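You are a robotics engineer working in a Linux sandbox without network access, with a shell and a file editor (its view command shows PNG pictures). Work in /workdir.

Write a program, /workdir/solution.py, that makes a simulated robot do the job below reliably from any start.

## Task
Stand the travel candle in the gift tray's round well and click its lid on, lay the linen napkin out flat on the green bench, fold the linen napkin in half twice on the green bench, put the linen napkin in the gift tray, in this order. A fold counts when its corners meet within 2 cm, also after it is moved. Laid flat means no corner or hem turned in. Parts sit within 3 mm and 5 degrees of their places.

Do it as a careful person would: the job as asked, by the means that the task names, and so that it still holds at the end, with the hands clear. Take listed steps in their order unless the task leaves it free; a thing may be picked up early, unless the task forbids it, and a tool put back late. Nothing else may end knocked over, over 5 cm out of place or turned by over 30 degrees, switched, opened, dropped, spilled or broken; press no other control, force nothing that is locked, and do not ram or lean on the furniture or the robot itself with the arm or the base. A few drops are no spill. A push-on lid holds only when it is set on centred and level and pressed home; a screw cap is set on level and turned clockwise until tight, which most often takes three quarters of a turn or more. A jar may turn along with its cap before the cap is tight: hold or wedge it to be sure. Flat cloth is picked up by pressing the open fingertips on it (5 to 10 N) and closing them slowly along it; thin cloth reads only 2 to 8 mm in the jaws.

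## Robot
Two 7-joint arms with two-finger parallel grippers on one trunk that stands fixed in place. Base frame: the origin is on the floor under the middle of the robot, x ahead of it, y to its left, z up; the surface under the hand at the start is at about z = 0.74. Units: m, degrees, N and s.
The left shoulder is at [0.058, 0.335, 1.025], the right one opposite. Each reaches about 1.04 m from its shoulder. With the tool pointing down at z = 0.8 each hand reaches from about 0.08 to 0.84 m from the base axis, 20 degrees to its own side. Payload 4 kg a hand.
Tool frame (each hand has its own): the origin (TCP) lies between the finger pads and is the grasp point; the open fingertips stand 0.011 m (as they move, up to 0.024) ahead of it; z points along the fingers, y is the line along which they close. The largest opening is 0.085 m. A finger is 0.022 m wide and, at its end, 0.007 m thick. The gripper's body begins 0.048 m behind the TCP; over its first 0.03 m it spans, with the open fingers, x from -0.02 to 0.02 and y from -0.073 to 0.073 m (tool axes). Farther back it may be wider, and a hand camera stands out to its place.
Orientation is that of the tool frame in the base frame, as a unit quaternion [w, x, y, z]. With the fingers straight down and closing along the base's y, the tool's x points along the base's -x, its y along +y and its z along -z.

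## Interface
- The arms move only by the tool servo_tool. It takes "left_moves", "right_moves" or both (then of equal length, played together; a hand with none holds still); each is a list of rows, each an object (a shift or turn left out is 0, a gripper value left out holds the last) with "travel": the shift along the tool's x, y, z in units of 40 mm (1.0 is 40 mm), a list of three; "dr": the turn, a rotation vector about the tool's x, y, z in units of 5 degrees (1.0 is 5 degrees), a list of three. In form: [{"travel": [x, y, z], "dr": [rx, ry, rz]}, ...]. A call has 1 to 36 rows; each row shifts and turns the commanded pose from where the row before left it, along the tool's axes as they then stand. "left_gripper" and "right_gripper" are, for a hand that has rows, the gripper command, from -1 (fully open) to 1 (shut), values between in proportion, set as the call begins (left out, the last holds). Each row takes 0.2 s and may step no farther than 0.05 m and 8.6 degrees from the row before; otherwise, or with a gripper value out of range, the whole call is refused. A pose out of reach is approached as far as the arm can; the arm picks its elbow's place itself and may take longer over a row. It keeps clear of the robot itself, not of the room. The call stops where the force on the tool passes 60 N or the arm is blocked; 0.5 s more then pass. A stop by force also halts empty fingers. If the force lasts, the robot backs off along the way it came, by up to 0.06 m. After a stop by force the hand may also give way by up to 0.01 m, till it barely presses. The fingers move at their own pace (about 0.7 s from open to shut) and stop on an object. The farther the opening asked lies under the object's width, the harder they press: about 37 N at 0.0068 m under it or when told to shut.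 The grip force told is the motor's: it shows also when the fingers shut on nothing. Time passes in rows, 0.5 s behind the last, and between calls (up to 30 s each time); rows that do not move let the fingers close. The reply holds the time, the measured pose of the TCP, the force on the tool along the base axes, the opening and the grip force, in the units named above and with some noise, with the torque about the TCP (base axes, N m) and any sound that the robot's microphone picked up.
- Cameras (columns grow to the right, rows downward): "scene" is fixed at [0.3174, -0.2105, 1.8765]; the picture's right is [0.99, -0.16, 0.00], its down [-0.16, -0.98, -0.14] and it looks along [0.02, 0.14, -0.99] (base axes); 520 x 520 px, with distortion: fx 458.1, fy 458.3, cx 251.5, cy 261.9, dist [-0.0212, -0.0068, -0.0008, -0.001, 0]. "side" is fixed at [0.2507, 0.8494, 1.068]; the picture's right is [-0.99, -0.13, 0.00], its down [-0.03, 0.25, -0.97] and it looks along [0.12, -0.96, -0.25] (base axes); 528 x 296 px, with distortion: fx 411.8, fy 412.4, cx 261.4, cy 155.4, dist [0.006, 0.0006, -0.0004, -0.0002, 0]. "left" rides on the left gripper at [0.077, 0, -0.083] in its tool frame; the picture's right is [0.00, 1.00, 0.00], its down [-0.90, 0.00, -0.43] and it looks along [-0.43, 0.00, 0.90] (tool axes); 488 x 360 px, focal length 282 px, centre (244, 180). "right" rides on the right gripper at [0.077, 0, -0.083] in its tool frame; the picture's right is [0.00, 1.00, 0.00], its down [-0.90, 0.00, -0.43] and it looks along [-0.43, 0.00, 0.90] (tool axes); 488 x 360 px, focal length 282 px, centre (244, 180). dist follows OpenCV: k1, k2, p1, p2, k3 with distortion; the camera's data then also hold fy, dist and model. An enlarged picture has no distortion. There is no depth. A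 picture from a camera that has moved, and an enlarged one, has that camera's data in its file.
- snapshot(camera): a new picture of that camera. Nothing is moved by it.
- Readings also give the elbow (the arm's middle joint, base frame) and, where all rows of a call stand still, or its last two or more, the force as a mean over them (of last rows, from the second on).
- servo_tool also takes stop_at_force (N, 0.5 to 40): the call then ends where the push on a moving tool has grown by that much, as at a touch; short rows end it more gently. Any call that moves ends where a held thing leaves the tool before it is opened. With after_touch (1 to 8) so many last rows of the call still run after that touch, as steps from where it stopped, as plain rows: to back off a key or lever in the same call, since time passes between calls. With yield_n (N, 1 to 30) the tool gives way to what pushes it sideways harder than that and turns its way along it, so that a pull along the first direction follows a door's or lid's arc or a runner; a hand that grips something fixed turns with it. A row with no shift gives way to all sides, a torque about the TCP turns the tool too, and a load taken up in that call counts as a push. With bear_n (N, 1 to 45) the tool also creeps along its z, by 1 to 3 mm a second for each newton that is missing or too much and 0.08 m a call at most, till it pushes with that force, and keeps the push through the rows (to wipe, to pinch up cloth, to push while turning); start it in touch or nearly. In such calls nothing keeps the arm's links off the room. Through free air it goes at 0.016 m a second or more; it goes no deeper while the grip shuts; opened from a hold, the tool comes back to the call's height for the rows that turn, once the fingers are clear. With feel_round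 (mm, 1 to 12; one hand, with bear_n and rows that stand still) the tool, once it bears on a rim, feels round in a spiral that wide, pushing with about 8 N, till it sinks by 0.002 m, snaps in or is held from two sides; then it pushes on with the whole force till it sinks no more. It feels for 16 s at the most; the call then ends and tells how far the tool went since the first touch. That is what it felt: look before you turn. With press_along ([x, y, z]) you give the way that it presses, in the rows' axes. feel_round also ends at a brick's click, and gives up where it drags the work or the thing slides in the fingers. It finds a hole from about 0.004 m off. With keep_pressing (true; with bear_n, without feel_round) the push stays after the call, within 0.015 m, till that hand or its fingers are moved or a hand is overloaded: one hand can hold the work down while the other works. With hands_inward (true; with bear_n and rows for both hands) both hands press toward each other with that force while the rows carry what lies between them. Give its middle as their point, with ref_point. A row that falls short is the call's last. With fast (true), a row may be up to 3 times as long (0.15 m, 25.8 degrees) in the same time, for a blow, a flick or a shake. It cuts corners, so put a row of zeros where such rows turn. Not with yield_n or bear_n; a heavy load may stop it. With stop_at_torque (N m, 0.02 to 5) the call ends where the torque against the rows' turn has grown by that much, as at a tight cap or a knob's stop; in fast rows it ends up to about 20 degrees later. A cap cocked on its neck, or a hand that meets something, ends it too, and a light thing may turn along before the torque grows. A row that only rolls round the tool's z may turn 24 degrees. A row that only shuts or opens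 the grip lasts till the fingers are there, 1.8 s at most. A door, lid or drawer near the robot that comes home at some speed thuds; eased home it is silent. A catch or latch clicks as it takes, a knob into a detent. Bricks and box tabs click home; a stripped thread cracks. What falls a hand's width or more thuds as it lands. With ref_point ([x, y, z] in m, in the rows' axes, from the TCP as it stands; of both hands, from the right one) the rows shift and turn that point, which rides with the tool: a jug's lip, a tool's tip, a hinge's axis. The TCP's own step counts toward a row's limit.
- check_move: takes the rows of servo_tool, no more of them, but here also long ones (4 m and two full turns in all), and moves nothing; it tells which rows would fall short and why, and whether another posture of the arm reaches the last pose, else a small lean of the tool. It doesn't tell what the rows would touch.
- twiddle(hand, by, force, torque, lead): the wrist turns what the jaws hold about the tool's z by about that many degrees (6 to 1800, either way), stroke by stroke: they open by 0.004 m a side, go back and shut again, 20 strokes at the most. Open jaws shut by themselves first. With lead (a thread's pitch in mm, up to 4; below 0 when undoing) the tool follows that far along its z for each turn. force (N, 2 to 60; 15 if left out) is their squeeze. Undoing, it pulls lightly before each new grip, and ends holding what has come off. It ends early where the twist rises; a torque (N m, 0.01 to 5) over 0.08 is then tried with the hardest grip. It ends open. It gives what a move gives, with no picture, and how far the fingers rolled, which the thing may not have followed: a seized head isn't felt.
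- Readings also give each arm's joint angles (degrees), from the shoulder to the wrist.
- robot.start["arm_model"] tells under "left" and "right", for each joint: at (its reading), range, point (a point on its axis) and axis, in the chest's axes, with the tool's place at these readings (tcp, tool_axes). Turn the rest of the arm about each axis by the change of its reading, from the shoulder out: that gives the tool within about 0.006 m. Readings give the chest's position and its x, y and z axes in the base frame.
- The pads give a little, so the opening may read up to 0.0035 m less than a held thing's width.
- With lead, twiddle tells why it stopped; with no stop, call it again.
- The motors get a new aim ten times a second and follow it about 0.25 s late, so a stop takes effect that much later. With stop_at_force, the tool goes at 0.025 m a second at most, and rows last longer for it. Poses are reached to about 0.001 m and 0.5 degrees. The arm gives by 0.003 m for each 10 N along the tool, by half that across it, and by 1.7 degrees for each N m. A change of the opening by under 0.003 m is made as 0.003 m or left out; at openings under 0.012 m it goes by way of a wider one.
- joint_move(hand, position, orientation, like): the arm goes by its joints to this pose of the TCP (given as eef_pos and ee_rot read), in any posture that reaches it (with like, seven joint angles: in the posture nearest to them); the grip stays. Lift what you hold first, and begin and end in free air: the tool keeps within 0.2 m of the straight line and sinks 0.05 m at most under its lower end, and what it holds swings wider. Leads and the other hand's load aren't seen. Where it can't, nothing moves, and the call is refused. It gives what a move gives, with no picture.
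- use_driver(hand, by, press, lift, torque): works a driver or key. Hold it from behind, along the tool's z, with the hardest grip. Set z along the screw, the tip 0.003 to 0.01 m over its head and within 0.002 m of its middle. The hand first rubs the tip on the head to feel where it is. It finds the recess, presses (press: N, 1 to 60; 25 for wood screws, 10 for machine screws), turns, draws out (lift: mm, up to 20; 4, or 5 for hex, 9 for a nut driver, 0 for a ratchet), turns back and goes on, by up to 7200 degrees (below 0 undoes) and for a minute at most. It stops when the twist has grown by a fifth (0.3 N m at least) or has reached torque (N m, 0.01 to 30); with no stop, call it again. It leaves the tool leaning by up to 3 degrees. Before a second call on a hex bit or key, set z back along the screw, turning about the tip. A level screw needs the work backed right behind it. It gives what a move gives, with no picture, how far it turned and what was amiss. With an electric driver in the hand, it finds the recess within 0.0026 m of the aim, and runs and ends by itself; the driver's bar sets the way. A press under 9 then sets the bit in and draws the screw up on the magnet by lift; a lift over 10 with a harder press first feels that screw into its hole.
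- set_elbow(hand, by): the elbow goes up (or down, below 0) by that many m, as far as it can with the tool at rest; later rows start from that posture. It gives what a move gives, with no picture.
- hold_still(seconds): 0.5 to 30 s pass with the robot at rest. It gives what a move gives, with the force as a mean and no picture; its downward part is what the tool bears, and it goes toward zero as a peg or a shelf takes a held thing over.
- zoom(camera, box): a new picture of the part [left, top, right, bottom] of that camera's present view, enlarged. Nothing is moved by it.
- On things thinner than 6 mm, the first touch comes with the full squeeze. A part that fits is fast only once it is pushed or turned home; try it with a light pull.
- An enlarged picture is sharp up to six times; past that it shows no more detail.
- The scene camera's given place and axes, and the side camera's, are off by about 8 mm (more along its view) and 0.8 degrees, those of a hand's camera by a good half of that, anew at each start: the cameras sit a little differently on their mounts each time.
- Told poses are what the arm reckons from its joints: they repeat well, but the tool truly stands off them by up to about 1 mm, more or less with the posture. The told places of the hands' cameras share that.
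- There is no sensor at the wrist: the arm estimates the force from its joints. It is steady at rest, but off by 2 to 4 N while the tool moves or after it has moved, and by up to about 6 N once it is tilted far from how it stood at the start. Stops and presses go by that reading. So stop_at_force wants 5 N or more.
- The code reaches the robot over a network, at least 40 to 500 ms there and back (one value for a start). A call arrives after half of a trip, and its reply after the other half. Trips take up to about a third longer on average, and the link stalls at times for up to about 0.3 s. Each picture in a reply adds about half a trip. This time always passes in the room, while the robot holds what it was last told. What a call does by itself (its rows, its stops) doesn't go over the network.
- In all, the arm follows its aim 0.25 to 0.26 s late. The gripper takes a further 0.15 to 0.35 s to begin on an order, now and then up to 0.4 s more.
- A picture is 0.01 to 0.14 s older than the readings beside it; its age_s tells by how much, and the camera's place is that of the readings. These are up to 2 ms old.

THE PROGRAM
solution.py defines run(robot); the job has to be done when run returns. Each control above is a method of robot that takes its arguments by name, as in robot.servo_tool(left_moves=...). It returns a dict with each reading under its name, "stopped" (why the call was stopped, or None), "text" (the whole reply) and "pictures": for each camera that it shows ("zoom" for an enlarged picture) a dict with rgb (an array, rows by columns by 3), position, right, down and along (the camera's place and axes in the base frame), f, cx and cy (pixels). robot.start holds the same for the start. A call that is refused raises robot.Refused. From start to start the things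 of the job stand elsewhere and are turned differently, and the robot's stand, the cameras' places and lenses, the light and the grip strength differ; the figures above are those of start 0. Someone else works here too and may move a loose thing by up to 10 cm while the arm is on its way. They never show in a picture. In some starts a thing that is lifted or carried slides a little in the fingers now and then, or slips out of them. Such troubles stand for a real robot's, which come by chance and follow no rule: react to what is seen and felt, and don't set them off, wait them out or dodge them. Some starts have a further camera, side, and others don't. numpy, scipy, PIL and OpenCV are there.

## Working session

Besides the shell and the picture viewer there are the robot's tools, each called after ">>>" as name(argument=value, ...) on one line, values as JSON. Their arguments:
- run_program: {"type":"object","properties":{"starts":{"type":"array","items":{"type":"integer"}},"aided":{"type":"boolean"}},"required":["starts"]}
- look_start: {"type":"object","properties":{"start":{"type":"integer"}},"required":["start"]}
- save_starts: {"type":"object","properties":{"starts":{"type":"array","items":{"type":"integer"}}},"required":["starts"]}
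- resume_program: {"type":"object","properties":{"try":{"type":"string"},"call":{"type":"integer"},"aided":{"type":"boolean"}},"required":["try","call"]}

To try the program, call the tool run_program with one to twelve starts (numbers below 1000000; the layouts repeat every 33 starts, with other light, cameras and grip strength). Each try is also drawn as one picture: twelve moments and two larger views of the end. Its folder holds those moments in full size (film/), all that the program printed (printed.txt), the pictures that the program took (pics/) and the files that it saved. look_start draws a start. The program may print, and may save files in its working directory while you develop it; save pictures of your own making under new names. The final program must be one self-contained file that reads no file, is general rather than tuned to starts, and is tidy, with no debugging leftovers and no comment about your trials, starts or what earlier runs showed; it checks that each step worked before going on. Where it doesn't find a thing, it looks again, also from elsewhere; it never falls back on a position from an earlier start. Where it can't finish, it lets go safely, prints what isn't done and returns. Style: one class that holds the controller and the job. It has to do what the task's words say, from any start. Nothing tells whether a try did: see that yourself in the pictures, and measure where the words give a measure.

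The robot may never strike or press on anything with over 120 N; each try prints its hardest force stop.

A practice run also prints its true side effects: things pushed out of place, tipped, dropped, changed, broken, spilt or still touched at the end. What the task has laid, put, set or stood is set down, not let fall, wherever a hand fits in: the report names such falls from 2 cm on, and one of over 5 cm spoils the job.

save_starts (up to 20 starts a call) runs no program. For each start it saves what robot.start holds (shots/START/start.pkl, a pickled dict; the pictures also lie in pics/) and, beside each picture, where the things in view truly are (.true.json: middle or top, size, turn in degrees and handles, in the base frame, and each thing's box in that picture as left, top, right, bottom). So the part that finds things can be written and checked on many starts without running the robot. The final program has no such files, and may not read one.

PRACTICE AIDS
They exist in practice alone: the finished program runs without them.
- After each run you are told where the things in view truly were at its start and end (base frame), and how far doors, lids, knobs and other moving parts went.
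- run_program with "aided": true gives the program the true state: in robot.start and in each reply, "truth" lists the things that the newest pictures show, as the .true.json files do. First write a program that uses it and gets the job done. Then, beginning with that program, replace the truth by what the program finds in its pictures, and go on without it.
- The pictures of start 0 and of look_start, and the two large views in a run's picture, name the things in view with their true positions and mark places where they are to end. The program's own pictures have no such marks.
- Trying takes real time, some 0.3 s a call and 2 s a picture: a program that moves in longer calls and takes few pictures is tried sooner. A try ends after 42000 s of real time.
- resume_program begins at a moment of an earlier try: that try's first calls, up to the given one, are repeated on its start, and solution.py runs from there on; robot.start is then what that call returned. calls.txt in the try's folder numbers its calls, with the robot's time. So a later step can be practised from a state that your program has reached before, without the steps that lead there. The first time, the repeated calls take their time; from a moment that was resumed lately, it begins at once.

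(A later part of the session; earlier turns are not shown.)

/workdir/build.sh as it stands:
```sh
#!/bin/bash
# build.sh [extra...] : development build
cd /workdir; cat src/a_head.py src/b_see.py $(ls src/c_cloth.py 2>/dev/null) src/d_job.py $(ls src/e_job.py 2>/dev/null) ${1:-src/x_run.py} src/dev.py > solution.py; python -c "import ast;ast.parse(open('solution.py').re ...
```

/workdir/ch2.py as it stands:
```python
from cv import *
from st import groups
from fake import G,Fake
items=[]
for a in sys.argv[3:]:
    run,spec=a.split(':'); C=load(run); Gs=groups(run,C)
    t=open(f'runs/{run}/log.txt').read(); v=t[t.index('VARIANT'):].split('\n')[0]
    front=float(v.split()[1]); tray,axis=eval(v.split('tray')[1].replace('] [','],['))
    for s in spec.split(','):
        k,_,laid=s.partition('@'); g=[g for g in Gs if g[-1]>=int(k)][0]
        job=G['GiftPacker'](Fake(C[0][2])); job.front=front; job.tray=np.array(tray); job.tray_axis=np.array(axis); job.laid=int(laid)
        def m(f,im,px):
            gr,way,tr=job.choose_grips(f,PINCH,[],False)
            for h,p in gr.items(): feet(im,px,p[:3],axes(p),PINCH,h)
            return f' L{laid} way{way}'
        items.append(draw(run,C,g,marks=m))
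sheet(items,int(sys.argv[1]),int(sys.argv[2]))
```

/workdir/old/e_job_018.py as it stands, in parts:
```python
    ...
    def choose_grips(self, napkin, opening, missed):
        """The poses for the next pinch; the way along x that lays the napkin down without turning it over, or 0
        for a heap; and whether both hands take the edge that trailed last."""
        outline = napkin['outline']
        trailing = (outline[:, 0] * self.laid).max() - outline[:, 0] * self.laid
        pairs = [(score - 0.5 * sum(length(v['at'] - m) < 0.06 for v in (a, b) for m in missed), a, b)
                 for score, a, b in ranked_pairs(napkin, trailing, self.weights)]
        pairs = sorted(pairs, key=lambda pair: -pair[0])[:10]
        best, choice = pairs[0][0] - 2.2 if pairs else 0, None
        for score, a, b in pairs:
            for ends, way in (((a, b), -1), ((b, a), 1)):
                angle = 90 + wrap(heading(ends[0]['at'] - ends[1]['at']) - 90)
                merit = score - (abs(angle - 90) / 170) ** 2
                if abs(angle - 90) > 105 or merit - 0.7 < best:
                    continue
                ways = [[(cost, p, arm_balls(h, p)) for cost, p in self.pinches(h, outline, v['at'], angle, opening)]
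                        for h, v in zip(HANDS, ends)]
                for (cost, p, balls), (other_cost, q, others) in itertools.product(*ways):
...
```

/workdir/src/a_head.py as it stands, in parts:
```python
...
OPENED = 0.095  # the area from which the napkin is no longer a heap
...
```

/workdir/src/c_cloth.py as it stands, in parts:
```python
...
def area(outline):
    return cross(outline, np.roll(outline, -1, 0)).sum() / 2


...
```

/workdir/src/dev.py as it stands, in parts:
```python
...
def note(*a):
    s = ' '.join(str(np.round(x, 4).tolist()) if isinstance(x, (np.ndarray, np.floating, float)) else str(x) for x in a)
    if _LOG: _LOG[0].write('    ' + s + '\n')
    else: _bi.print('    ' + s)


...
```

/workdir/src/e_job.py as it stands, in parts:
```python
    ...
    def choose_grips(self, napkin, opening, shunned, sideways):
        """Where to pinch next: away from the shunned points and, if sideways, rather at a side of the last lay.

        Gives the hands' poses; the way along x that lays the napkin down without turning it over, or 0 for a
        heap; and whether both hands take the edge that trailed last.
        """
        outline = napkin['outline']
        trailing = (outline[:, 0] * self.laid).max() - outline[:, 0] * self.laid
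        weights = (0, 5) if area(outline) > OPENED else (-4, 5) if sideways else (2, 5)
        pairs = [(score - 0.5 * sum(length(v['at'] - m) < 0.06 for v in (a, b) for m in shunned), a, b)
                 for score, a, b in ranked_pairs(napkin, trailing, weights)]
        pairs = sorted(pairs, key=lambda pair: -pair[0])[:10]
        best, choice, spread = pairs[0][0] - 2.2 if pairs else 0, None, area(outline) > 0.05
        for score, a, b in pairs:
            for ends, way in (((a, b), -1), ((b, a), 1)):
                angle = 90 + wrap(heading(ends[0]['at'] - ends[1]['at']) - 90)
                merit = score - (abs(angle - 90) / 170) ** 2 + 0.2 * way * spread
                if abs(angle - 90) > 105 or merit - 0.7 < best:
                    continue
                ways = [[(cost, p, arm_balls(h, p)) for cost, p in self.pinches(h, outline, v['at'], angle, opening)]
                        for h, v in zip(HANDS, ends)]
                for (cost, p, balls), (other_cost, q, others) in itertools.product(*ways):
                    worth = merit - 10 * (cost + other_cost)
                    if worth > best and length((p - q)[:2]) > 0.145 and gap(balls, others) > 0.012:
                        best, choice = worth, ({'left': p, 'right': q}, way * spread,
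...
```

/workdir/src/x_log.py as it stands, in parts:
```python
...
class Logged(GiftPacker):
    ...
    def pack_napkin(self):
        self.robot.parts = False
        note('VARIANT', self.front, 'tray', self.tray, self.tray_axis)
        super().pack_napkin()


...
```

View /workdir/v/m.png

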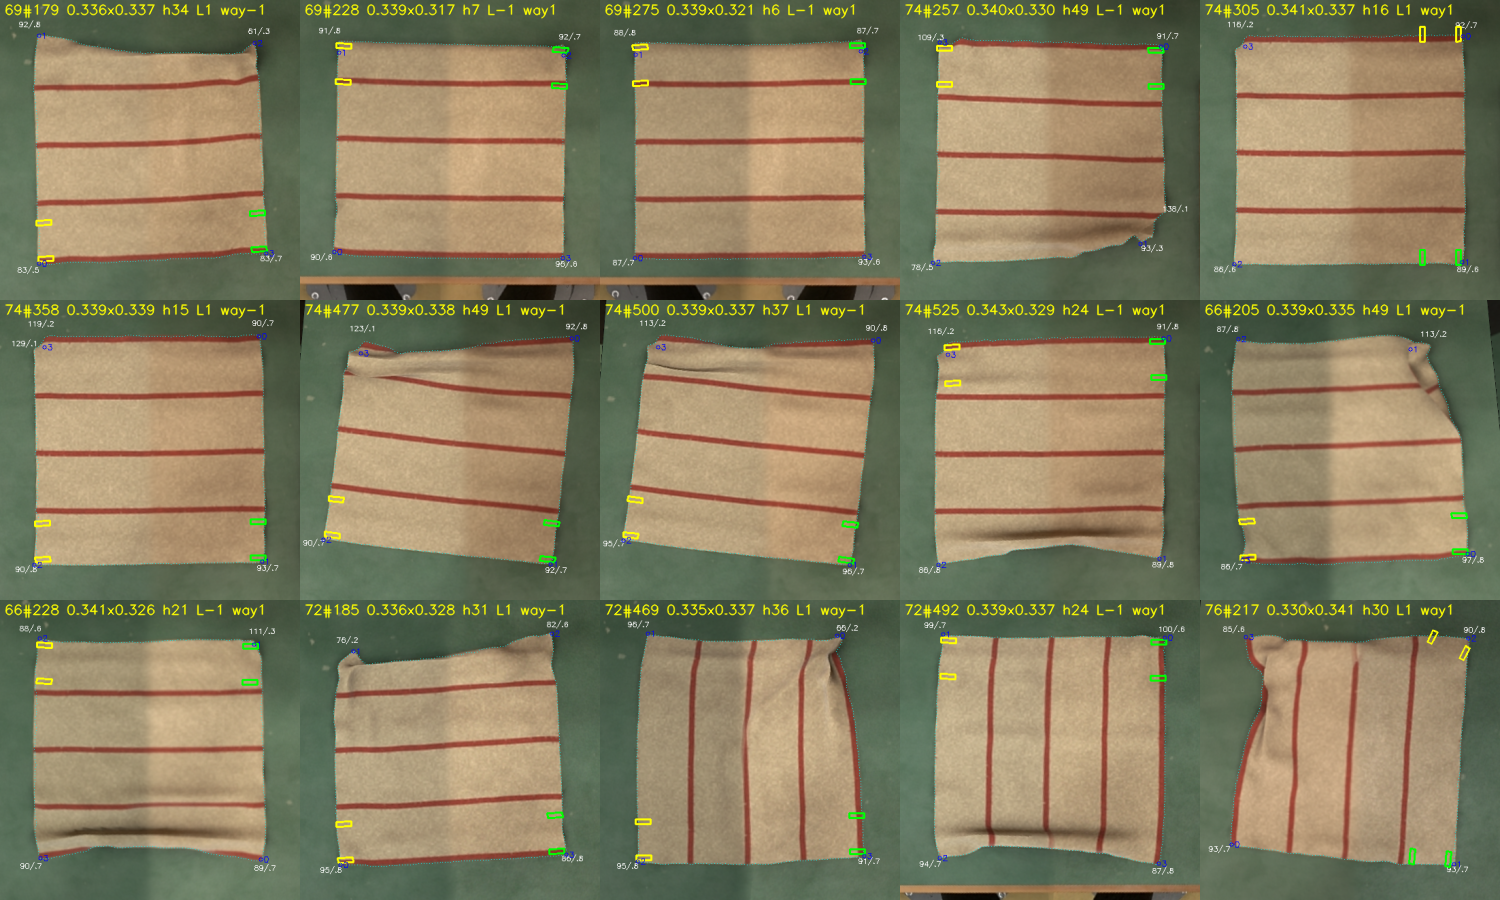

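```bash
cd /workdir && python - <<'EOF'
s = open('src/e_job.py').read()
a = """        weights = (0, 5) if area(outline) > OPENED else (-4, 5) if sideways else (2, 5)
"""
b = """        opened, spread = area(outline) > OPENED, area(outline) > 0.05
        weights = (0, 5) if opened else (-4, 5) if sideways else (2, 5)
"""
assert a in s; s = s.replace(a, b)
a = "        best, choice, spread = pairs[0][0] - 2.2 if pairs else 0, None, area(outline) > 0.05\n"
assert a in s; s = s.replace(a, "        best, choice = pairs[0][0] - 2.2 if pairs else 0, None\n")
a = "+ 0.2 * way * spread"
assert a in s; s = s.replace(a, "+ 0.2 * way * (spread + opened)")
open('src/e_job.py', 'w').write(s)
s = open('src/x_log.py').read()
s = s.replace("""        note('VARIANT',""", """        note('mount', self.mount, 'front', self.front)
        note('lid at 0 well', self.well)
        note('VARIANT',""")
open('src/x_log.py', 'w').write(s)
EOF
./build.sh src/x_log.py; python ch2.py 5 300 020_start69:180@1,229@-1,276@-1 020_start74:258@-1,306@1,359@1,478@1,501@1,526@-1 020_start66:206@1,229@-1 020_start72:186@1,470@1,493@-1 020_start76:218@1; python h2.py 0.25 -0.35 0 3 | head -20
```

```text
    mount {'left': array([0., 0., 0., 0., 0., 0.]), 'right': array([0., 0., 0., 0., 0., 0.])} front 0.25
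    lid at 0 well [0.33, -0.35]
    VARIANT 0.25 tray [0.441, -0.35] [-1.0, 0.0]
    SEE
    STATE [146, 241] h62 a0.024 None None []
    CHOICE 0 0 (0,F,90)
    W 4.0/20
    half 0
    SEE
    STATE [268, 302] h35 a0.070 None None []
    CHOICE 0 0 (-1,T,82)
    W 4.0/20 4.0/20
    half 0.1415
    SEE
    STATE [338, 340] h29 a0.110 None None []
    DRAW 2
    SEE
    STATE [338, 340] h29 a0.110 None None []
    IRON x 3
    SEE
```

View /workdir/v/m.png

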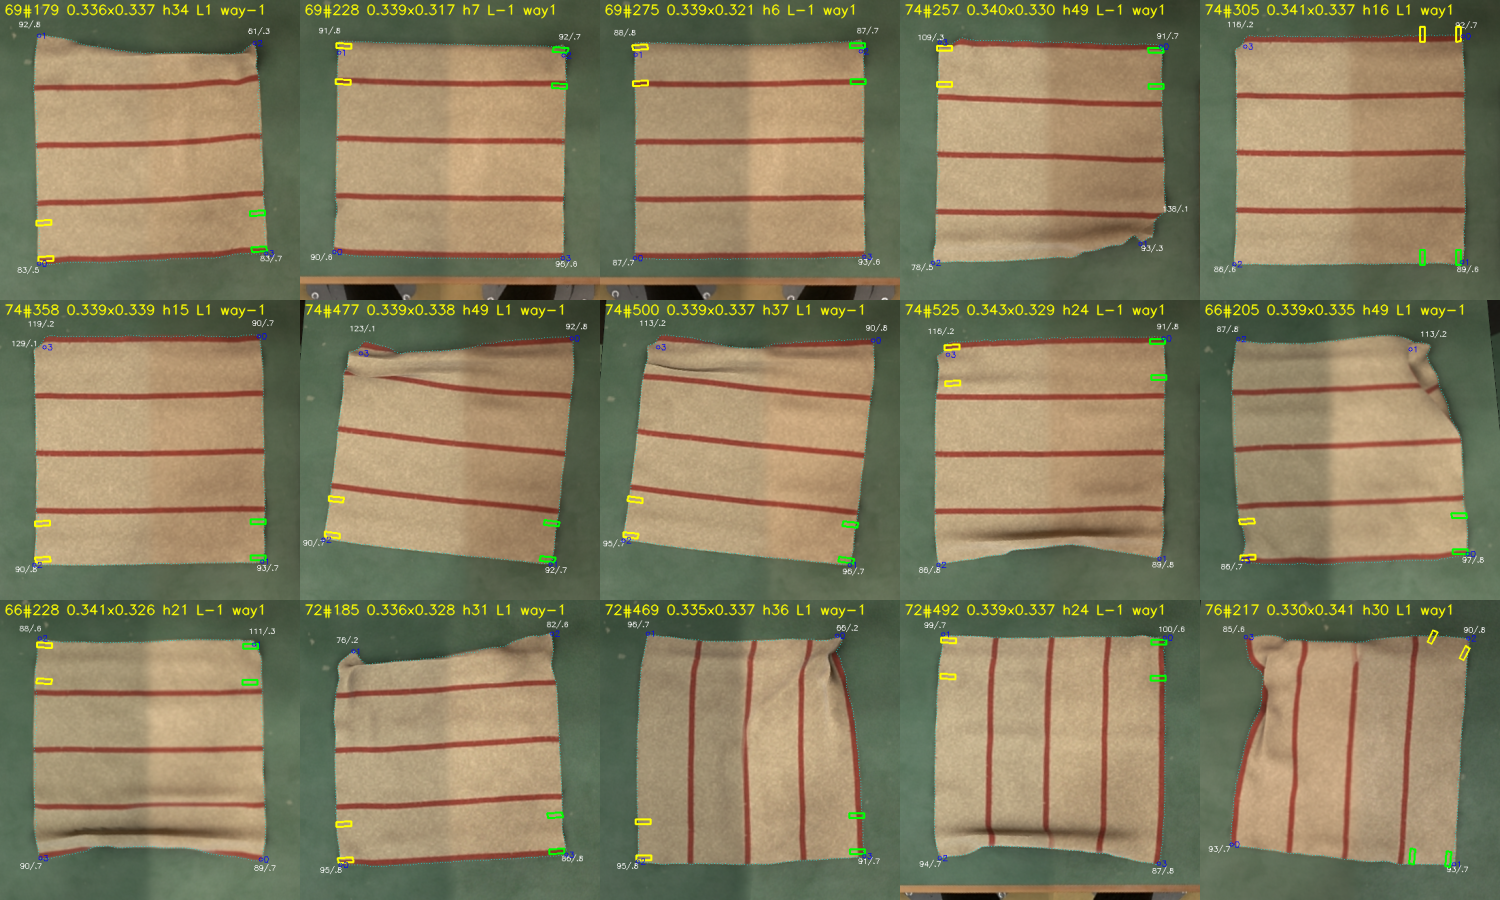

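```bash
cd /workdir && sed -i 's/+ 0.2 \* way \* (spread + opened)/+ way * (0.4 if opened else 0.2 * spread)/' src/e_job.py && ./build.sh src/x_log.py; python ch2.py 5 300 020_start69:180@1,229@-1,276@-1 020_start74:258@-1,306@1,359@1,478@1,501@1,526@-1 020_start66:206@1,229@-1 020_start72:186@1,470@1,493@-1 020_start76:218@1
```

```text
(no output)
```

View /workdir/v/m.png

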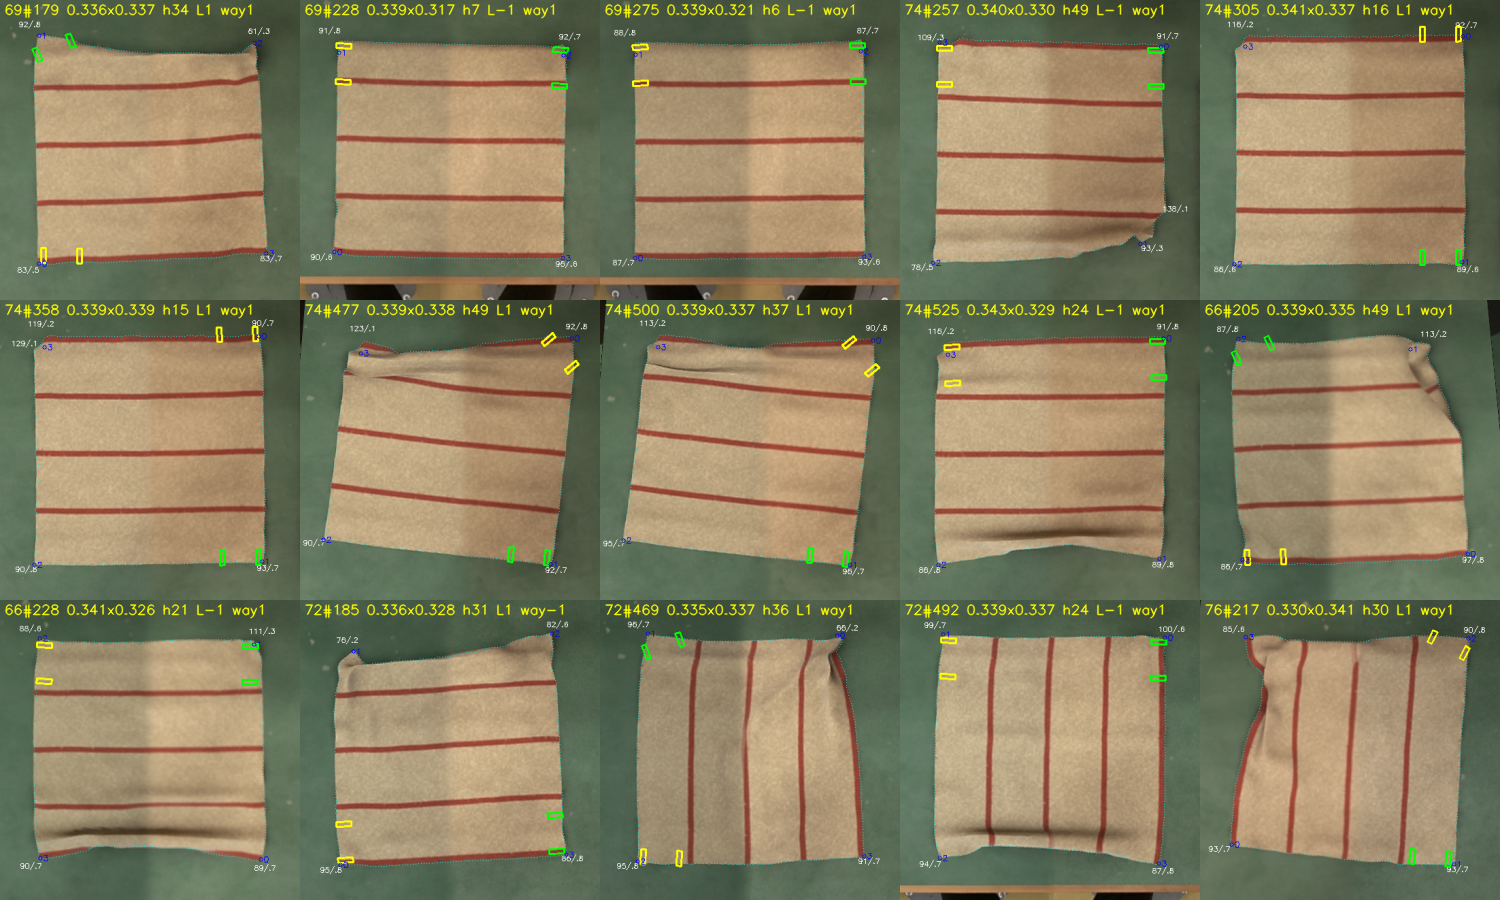

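>>> run_program(starts=[32,67,68,70,73,78,83,84,89,90,94,96], aided=true)

```text
start 32: the program ran to its end; ended at 1597 s after 688 calls; force stops 0; side effects: none; picture: runs/021_start32/film.png
truly, at the start (base frame, m): travel candle middle [0.415, 0.389, 0.76], turned 2.0 degrees; travel candle lid middle [0.357, 0.207, 0.746], turned 140.0 degrees; linen napkin middle [0.545, 0.167, 0.761], its own corners [[0.458, 0.204, 0.743], [0.489, 0.108, 0.741], [0.536, 0.083, 0.799], [0.632, 0.277, 0.741]], 23% lying open; green bench top [0.594, -0.1, 0.74], turned -90.0 degrees; gift tray top [0.482, -0.435, 0.745], turned -90.0 degrees; gift tray middle [0.449, -0.435, 0.752], turned -90.0 degrees; short pink pillar candle middle [0.852, 0.467, 0.775], turned -75.0 degrees
truly, at the end (base frame, m): travel candle middle [0.339, -0.434, 0.768], turned 3.0 degrees; travel candle lid middle [0.339, -0.434, 0.784], turned 89.0 degrees; linen napkin middle [0.621, 0.019, 0.746], its own corners [[0.796, -0.027, 0.754], [0.624, -0.074, 0.744], [0.428, 0.114, 0.741], [0.518, -0.04, 0.743]], 41% lying open; green bench top [0.594, -0.1, 0.74], turned -90.0 degrees; gift tray top [0.482, -0.435, 0.745], turned -90.0 degrees
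Stopped: the napkin does not come to lie neatly folded in the tray. Not done: lay the napkin flat, fold it twice and put it in the tray.

start 67: the program ran to its end; ended at 1554 s after 617 calls; force stops 0; side effects: none; picture: runs/021_start67/film.png
truly, at the start (base frame, m): travel candle middle [0.522, 0.379, 0.76], turned 34.0 degrees; travel candle lid middle [0.527, 0.219, 0.746], turned 74.0 degrees; linen napkin middle [0.778, 0.262, 0.762], its own corners [[0.669, 0.28, 0.746], [0.752, 0.202, 0.741], [0.735, 0.194, 0.748], [0.864, 0.357, 0.741]], 24% lying open; green bench top [0.794, 0.0, 0.74], turned -90.0 degrees; gift tray top [0.682, -0.335, 0.745], turned -90.0 degrees; gift tray middle [0.649, -0.335, 0.752], turned -90.0 degrees
truly, at the end (base frame, m): travel candle middle [0.535, -0.326, 0.768], turned -15.0 degrees; travel candle lid middle [0.535, -0.326, 0.784], turned 77.0 degrees; linen napkin middle [0.765, 0.004, 0.742], its own corners [[0.599, -0.15, 0.747], [0.634, 0.161, 0.741], [0.87, 0.156, 0.742], [0.85, -0.144, 0.77]], 83% lying open; green bench top [0.794, 0.0, 0.74], turned -90.0 degrees; gift tray top [0.678, -0.33, 0.745], turned -92.0 degrees; gift tray middle [0.645, -0.33, 0.752], turned -92.0 degrees
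Stopped: the napkin does not come to lie flat. Not done: lay the napkin flat, fold it twice and put it in the tray.

start 68: the program ran to its end; ended at 1504 s after 636 calls; force stops 0; side effects: none; picture: runs/021_start68/film.png
truly, at the start (base frame, m): travel candle middle [0.353, 0.21, 0.76], turned 171.0 degrees; travel candle lid middle [0.355, 0.299, 0.746], turned 153.0 degrees; linen napkin middle [0.499, 0.081, 0.761], its own corners [[0.392, 0.116, 0.741], [0.439, 0.006, 0.741], [0.476, -0.009, 0.757], [0.62, 0.16, 0.741]], 26% lying open; green bench top [0.544, -0.15, 0.74], turned -90.0 degrees; gift tray top [0.432, -0.485, 0.745], turned -90.0 degrees; gift tray middle [0.399, -0.485, 0.752], turned -90.0 degrees
truly, at the end (base frame, m): travel candle middle [0.289, -0.487, 0.768], turned 140.0 degrees; travel candle lid middle [0.289, -0.487, 0.784], turned 148.0 degrees; linen napkin middle [0.517, 0.034, 0.742], its own corners [[0.671, -0.139, 0.741], [0.691, 0.188, 0.743], [0.37, 0.211, 0.744], [0.34, -0.111, 0.741]], 97% lying open; green bench top [0.544, -0.15, 0.74], turned -90.0 degrees; gift tray top [0.432, -0.485, 0.745], turned -90.0 degrees
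Stopped: the napkin does not come to lie flat. Not done: lay the napkin flat, fold it twice and put it in the tray.

start 70: the program ran to its end; ended at 1543 s after 673 calls; force stops 0; side effects: none; picture: runs/021_start70/film.png
truly, at the start (base frame, m): travel candle middle [0.446, 0.29, 0.76], turned 139.0 degrees; travel candle lid middle [0.265, 0.137, 0.746], turned 127.0 degrees; linen napkin middle [0.51, 0.181, 0.761], its own corners [[0.397, 0.195, 0.741], [0.469, 0.098, 0.741], [0.484, 0.106, 0.747], [0.611, 0.28, 0.741]], 27% lying open; green bench top [0.544, -0.1, 0.74], turned -90.0 degrees; gift tray top [0.432, -0.435, 0.745], turned -90.0 degrees; gift tray middle [0.399, -0.435, 0.752], turned -90.0 degrees
truly, at the end (base frame, m): travel candle middle [0.287, -0.436, 0.768], turned 121.0 degrees; travel candle lid middle [0.287, -0.436, 0.784], turned 76.0 degrees; linen napkin middle [0.604, -0.008, 0.75], its own corners [[0.495, 0.079, 0.741], [0.4, -0.025, 0.744], [0.597, -0.072, 0.743], [0.768, 0.001, 0.743]], 41% lying open; green bench top [0.544, -0.1, 0.74], turned -90.0 degrees; gift tray top [0.431, -0.435, 0.745], turned -90.0 degrees
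Stopped: the napkin does not come to lie neatly folded in the tray. Not done: lay the napkin flat, fold it twice and put it in the tray.

start 73: the program ran to its end; ended at 1283 s after 543 calls; force stops 0; side effects: none; picture: runs/021_start73/film.png
truly, at the start (base frame, m): travel candle middle [0.534, 0.303, 0.76], turned -44.0 degrees; travel candle lid middle [0.562, 0.196, 0.746], turned 165.0 degrees; linen napkin middle [0.726, 0.33, 0.759], its own corners [[0.629, 0.375, 0.741], [0.655, 0.278, 0.741], [0.677, 0.245, 0.743], [0.867, 0.348, 0.741]], 25% lying open; green bench top [0.744, 0.05, 0.74], turned -90.0 degrees; gift tray top [0.632, -0.285, 0.745], turned -90.0 degrees; gift tray middle [0.599, -0.285, 0.752], turned -90.0 degrees
truly, at the end (base frame, m): travel candle middle [0.489, -0.286, 0.768], turned -44.0 degrees; travel candle lid middle [0.489, -0.286, 0.784], turned 166.0 degrees; linen napkin middle [0.63, -0.28, 0.75], its own corners [[0.551, -0.204, 0.746], [0.549, -0.201, 0.746], [0.546, -0.203, 0.754], [0.571, -0.241, 0.747]], 25% lying open; green bench top [0.744, 0.05, 0.74], turned -90.0 degrees; gift tray top [0.632, -0.285, 0.745], turned -90.0 degrees; gift tray middle [0.599, -0.285, 0.752], turned -90.0 degrees
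The candle stands closed in the well, and the napkin lies folded in the tray.

start 78: the program ran to its end; ended at 1546 s after 644 calls; force stops 0; side effects: none; picture: runs/021_start78/film.png
truly, at the start (base frame, m): travel candle middle [0.268, 0.21, 0.76], turned 13.0 degrees; travel candle lid middle [0.429, 0.365, 0.746], turned 50.0 degrees; linen napkin middle [0.504, 0.224, 0.762], its own corners [[0.413, 0.261, 0.746], [0.47, 0.149, 0.741], [0.48, 0.164, 0.761], [0.592, 0.338, 0.741]], 21% lying open; green bench top [0.544, -0.05, 0.74], turned -90.0 degrees; gift tray top [0.432, -0.385, 0.745], turned -90.0 degrees; short pink pillar candle middle [0.802, 0.517, 0.775], turned -75.0 degrees; gift tray middle [0.399, -0.385, 0.752], turned -90.0 degrees
truly, at the end (base frame, m): travel candle middle [0.288, -0.384, 0.768], turned -38.0 degrees; travel candle lid middle [0.288, -0.384, 0.784], turned 52.0 degrees; linen napkin middle [0.581, 0.005, 0.742], its own corners [[0.747, 0.171, 0.741], [0.736, -0.143, 0.741], [0.425, -0.164, 0.741], [0.417, 0.161, 0.751]], 94% lying open; green bench top [0.544, -0.05, 0.74], turned -90.0 degrees; gift tray top [0.432, -0.385, 0.745], turned -90.0 degrees
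Stopped: the napkin does not come to lie flat. Not done: lay the napkin flat, fold it twice and put it in the tray.

start 83: the program ran to its end; ended at 1561 s after 674 calls; force stops 0; side effects: none; picture: runs/021_start83/film.png
truly, at the start (base frame, m): travel candle middle [0.614, 0.074, 0.76], turned 70.0 degrees; travel candle lid middle [0.536, 0.258, 0.746], turned 24.0 degrees; linen napkin middle [0.681, 0.234, 0.761], its own corners [[0.563, 0.252, 0.748], [0.65, 0.167, 0.741], [0.732, 0.124, 0.742], [0.717, 0.366, 0.741]], 30% lying open; green bench top [0.744, -0.05, 0.74], turned -90.0 degrees; gift tray top [0.632, -0.385, 0.745], turned -90.0 degrees; gift tray middle [0.599, -0.385, 0.752], turned -90.0 degrees
truly, at the end (base frame, m): travel candle middle [0.488, -0.385, 0.768], turned 71.0 degrees; travel candle lid middle [0.488, -0.385, 0.784], turned 24.0 degrees; linen napkin middle [0.658, 0.0, 0.742], its own corners [[0.82, 0.158, 0.741], [0.786, -0.148, 0.741], [0.497, -0.164, 0.741], [0.511, 0.156, 0.76]], 93% lying open; green bench top [0.744, -0.05, 0.74], turned -90.0 degrees; gift tray top [0.632, -0.385, 0.745], turned -90.0 degrees; gift tray middle [0.599, -0.385, 0.752], turned -90.0 degrees
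Stopped: the napkin does not come to lie flat. Not done: lay the napkin flat, fold it twice and put it in the tray.

start 84: the program ran to its end; ended at 1537 s after 606 calls; force stops 0; side effects: none; picture: runs/021_start84/film.png
truly, at the start (base frame, m): travel candle middle [0.52, 0.133, 0.76], turned -166.0 degrees; travel candle lid middle [0.502, 0.233, 0.746], turned 159.0 degrees; linen napkin middle [0.722, 0.221, 0.761], its own corners [[0.615, 0.237, 0.741], [0.693, 0.17, 0.741], [0.701, 0.15, 0.753], [0.803, 0.321, 0.741]], 24% lying open; green bench top [0.744, -0.05, 0.74], turned -90.0 degrees; gift tray top [0.632, -0.385, 0.745], turned -90.0 degrees; gift tray middle [0.599, -0.385, 0.752], turned -90.0 degrees
truly, at the end (base frame, m): travel candle middle [0.488, -0.385, 0.768], turned 144.0 degrees; travel candle lid middle [0.488, -0.385, 0.784], turned 166.0 degrees; linen napkin middle [0.539, 0.015, 0.747], its own corners [[0.589, 0.01, 0.741], [0.43, -0.165, 0.744], [0.442, 0.166, 0.741], [0.471, 0.13, 0.74]], 54% lying open; green bench top [0.744, -0.05, 0.74], turned -90.0 degrees; gift tray top [0.632, -0.385, 0.745], turned -90.0 degrees; gift tray middle [0.599, -0.385, 0.752], turned -90.0 degrees
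Stopped: the napkin does not come to lie flat. Not done: lay the napkin flat, fold it twice and put it in the tray.

start 89: the program ran to its end; ended at 1524 s after 567 calls; force stops 0; side effects: none; picture: runs/021_start89/film.png
truly, at the start (base frame, m): travel candle middle [0.415, 0.19, 0.76], turned 26.0 degrees; travel candle lid middle [0.423, 0.377, 0.746], turned 68.0 degrees; linen napkin middle [0.644, 0.326, 0.761], its own corners [[0.565, 0.353, 0.741], [0.589, 0.265, 0.741], [0.602, 0.272, 0.741], [0.762, 0.413, 0.741]], 21% lying open; green bench top [0.644, 0.0, 0.74], turned -90.0 degrees; gift tray top [0.532, -0.335, 0.745], turned -90.0 degrees; gift tray middle [0.499, -0.335, 0.752], turned -90.0 degrees
truly, at the end (base frame, m): travel candle middle [0.388, -0.336, 0.768], turned -23.0 degrees; travel candle lid middle [0.388, -0.336, 0.784], turned 68.0 degrees; linen napkin middle [0.656, 0.032, 0.754], its own corners [[0.738, 0.125, 0.754], [0.561, 0.006, 0.741], [0.742, -0.119, 0.741], [0.711, 0.067, 0.768]], 37% lying open; green bench top [0.644, 0.0, 0.74], turned -90.0 degrees; gift tray top [0.532, -0.335, 0.745], turned -90.0 degrees; gift tray middle [0.499, -0.335, 0.752], turned -90.0 degrees
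Stopped: the napkin does not come to lie flat. Not done: lay the napkin flat, fold it twice and put it in the tray.

start 90: the program ran to its end; ended at 1633 s after 716 calls; force stops 0; side effects: none; picture: runs/021_start90/film.png
truly, at the start (base frame, m): travel candle middle [0.432, 0.262, 0.76], turned -105.0 degrees; travel candle lid middle [0.532, 0.031, 0.746], turned -14.0 degrees; linen napkin middle [0.639, 0.254, 0.764], its own corners [[0.529, 0.258, 0.741], [0.622, 0.187, 0.741], [0.62, 0.196, 0.783], [0.672, 0.385, 0.741]], 23% lying open; green bench top [0.694, 0.0, 0.74], turned -90.0 degrees; gift tray top [0.582, -0.335, 0.745], turned -90.0 degrees; gift tray middle [0.549, -0.335, 0.752], turned -90.0 degrees
truly, at the end (base frame, m): travel candle middle [0.439, -0.335, 0.768], turned -104.0 degrees; travel candle lid middle [0.439, -0.335, 0.784], turned -64.0 degrees; linen napkin middle [0.652, 0.004, 0.748], its own corners [[0.439, -0.034, 0.741], [0.591, 0.112, 0.741], [0.783, -0.021, 0.766], [0.632, -0.012, 0.741]], 41% lying open; green bench top [0.694, 0.0, 0.74], turned -90.0 degrees; gift tray top [0.582, -0.335, 0.745], turned -90.0 degrees; gift tray middle [0.549, -0.335, 0.752], turned -90.0 degrees
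Stopped: the napkin does not come to lie neatly folded in the tray. Not done: lay the napkin flat, fold it twice and put it in the tray.

start 94: the program ran to its end; ended at 1553 s after 563 calls; force stops 0; side effects: none; picture: runs/021_start94/film.png
truly, at the start (base frame, m): travel candle middle [0.645, 0.188, 0.76], turned -52.0 degrees; travel candle lid middle [0.541, 0.301, 0.746], turned 0.0 degrees; linen napkin middle [0.802, 0.305, 0.761], its own corners [[0.704, 0.338, 0.744], [0.718, 0.244, 0.741], [0.767, 0.236, 0.775], [0.918, 0.376, 0.741]], 23% lying open; green bench top [0.794, 0.0, 0.74], turned -90.0 degrees; gift tray top [0.682, -0.335, 0.745], turned -90.0 degrees; gift tray middle [0.649, -0.335, 0.752], turned -90.0 degrees
truly, at the end (base frame, m): travel candle middle [0.539, -0.328, 0.768], turned -107.0 degrees; travel candle lid middle [0.539, -0.328, 0.784], turned 9.0 degrees; linen napkin middle [0.715, 0.003, 0.743], its own corners [[0.555, -0.164, 0.745], [0.552, 0.166, 0.741], [0.874, 0.162, 0.741], [0.869, -0.133, 0.741]], 91% lying open; green bench top [0.794, 0.0, 0.74], turned -90.0 degrees; gift tray top [0.682, -0.331, 0.745], turned -91.0 degrees; gift tray middle [0.649, -0.33, 0.752], turned -91.0 degrees
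Stopped: the napkin does not come to lie flat. Not done: lay the napkin flat, fold it twice and put it in the tray.

start 96: the program ran to its end; ended at 1525 s after 666 calls; force stops 0; side effects: none; picture: runs/021_start96/film.png
truly, at the start (base frame, m): travel candle middle [0.425, 0.055, 0.76], turned -83.0 degrees; travel candle lid middle [0.407, 0.188, 0.746], turned 82.0 degrees; linen napkin middle [0.665, 0.359, 0.761], its own corners [[0.571, 0.398, 0.741], [0.597, 0.304, 0.754], [0.614, 0.316, 0.756], [0.802, 0.355, 0.74]], 22% lying open; green bench top [0.694, 0.0, 0.74], turned -90.0 degrees; gift tray top [0.582, -0.335, 0.745], turned -90.0 degrees; gift tray middle [0.549, -0.335, 0.752], turned -90.0 degrees
truly, at the end (base frame, m): travel candle middle [0.439, -0.335, 0.768], turned -133.0 degrees; travel candle lid middle [0.439, -0.335, 0.784], turned 32.0 degrees; linen napkin middle [0.657, -0.004, 0.75], its own corners [[0.644, -0.079, 0.741], [0.812, -0.004, 0.748], [0.552, 0.101, 0.741], [0.453, -0.016, 0.743]], 43% lying open; green bench top [0.694, 0.0, 0.74], turned -90.0 degrees; gift tray top [0.582, -0.335, 0.745], turned -90.0 degrees; gift tray middle [0.549, -0.335, 0.752], turned -90.0 degrees
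Stopped: the napkin does not come to lie neatly folded in the tray. Not done: lay the napkin flat, fold it twice and put it in the tray.
```

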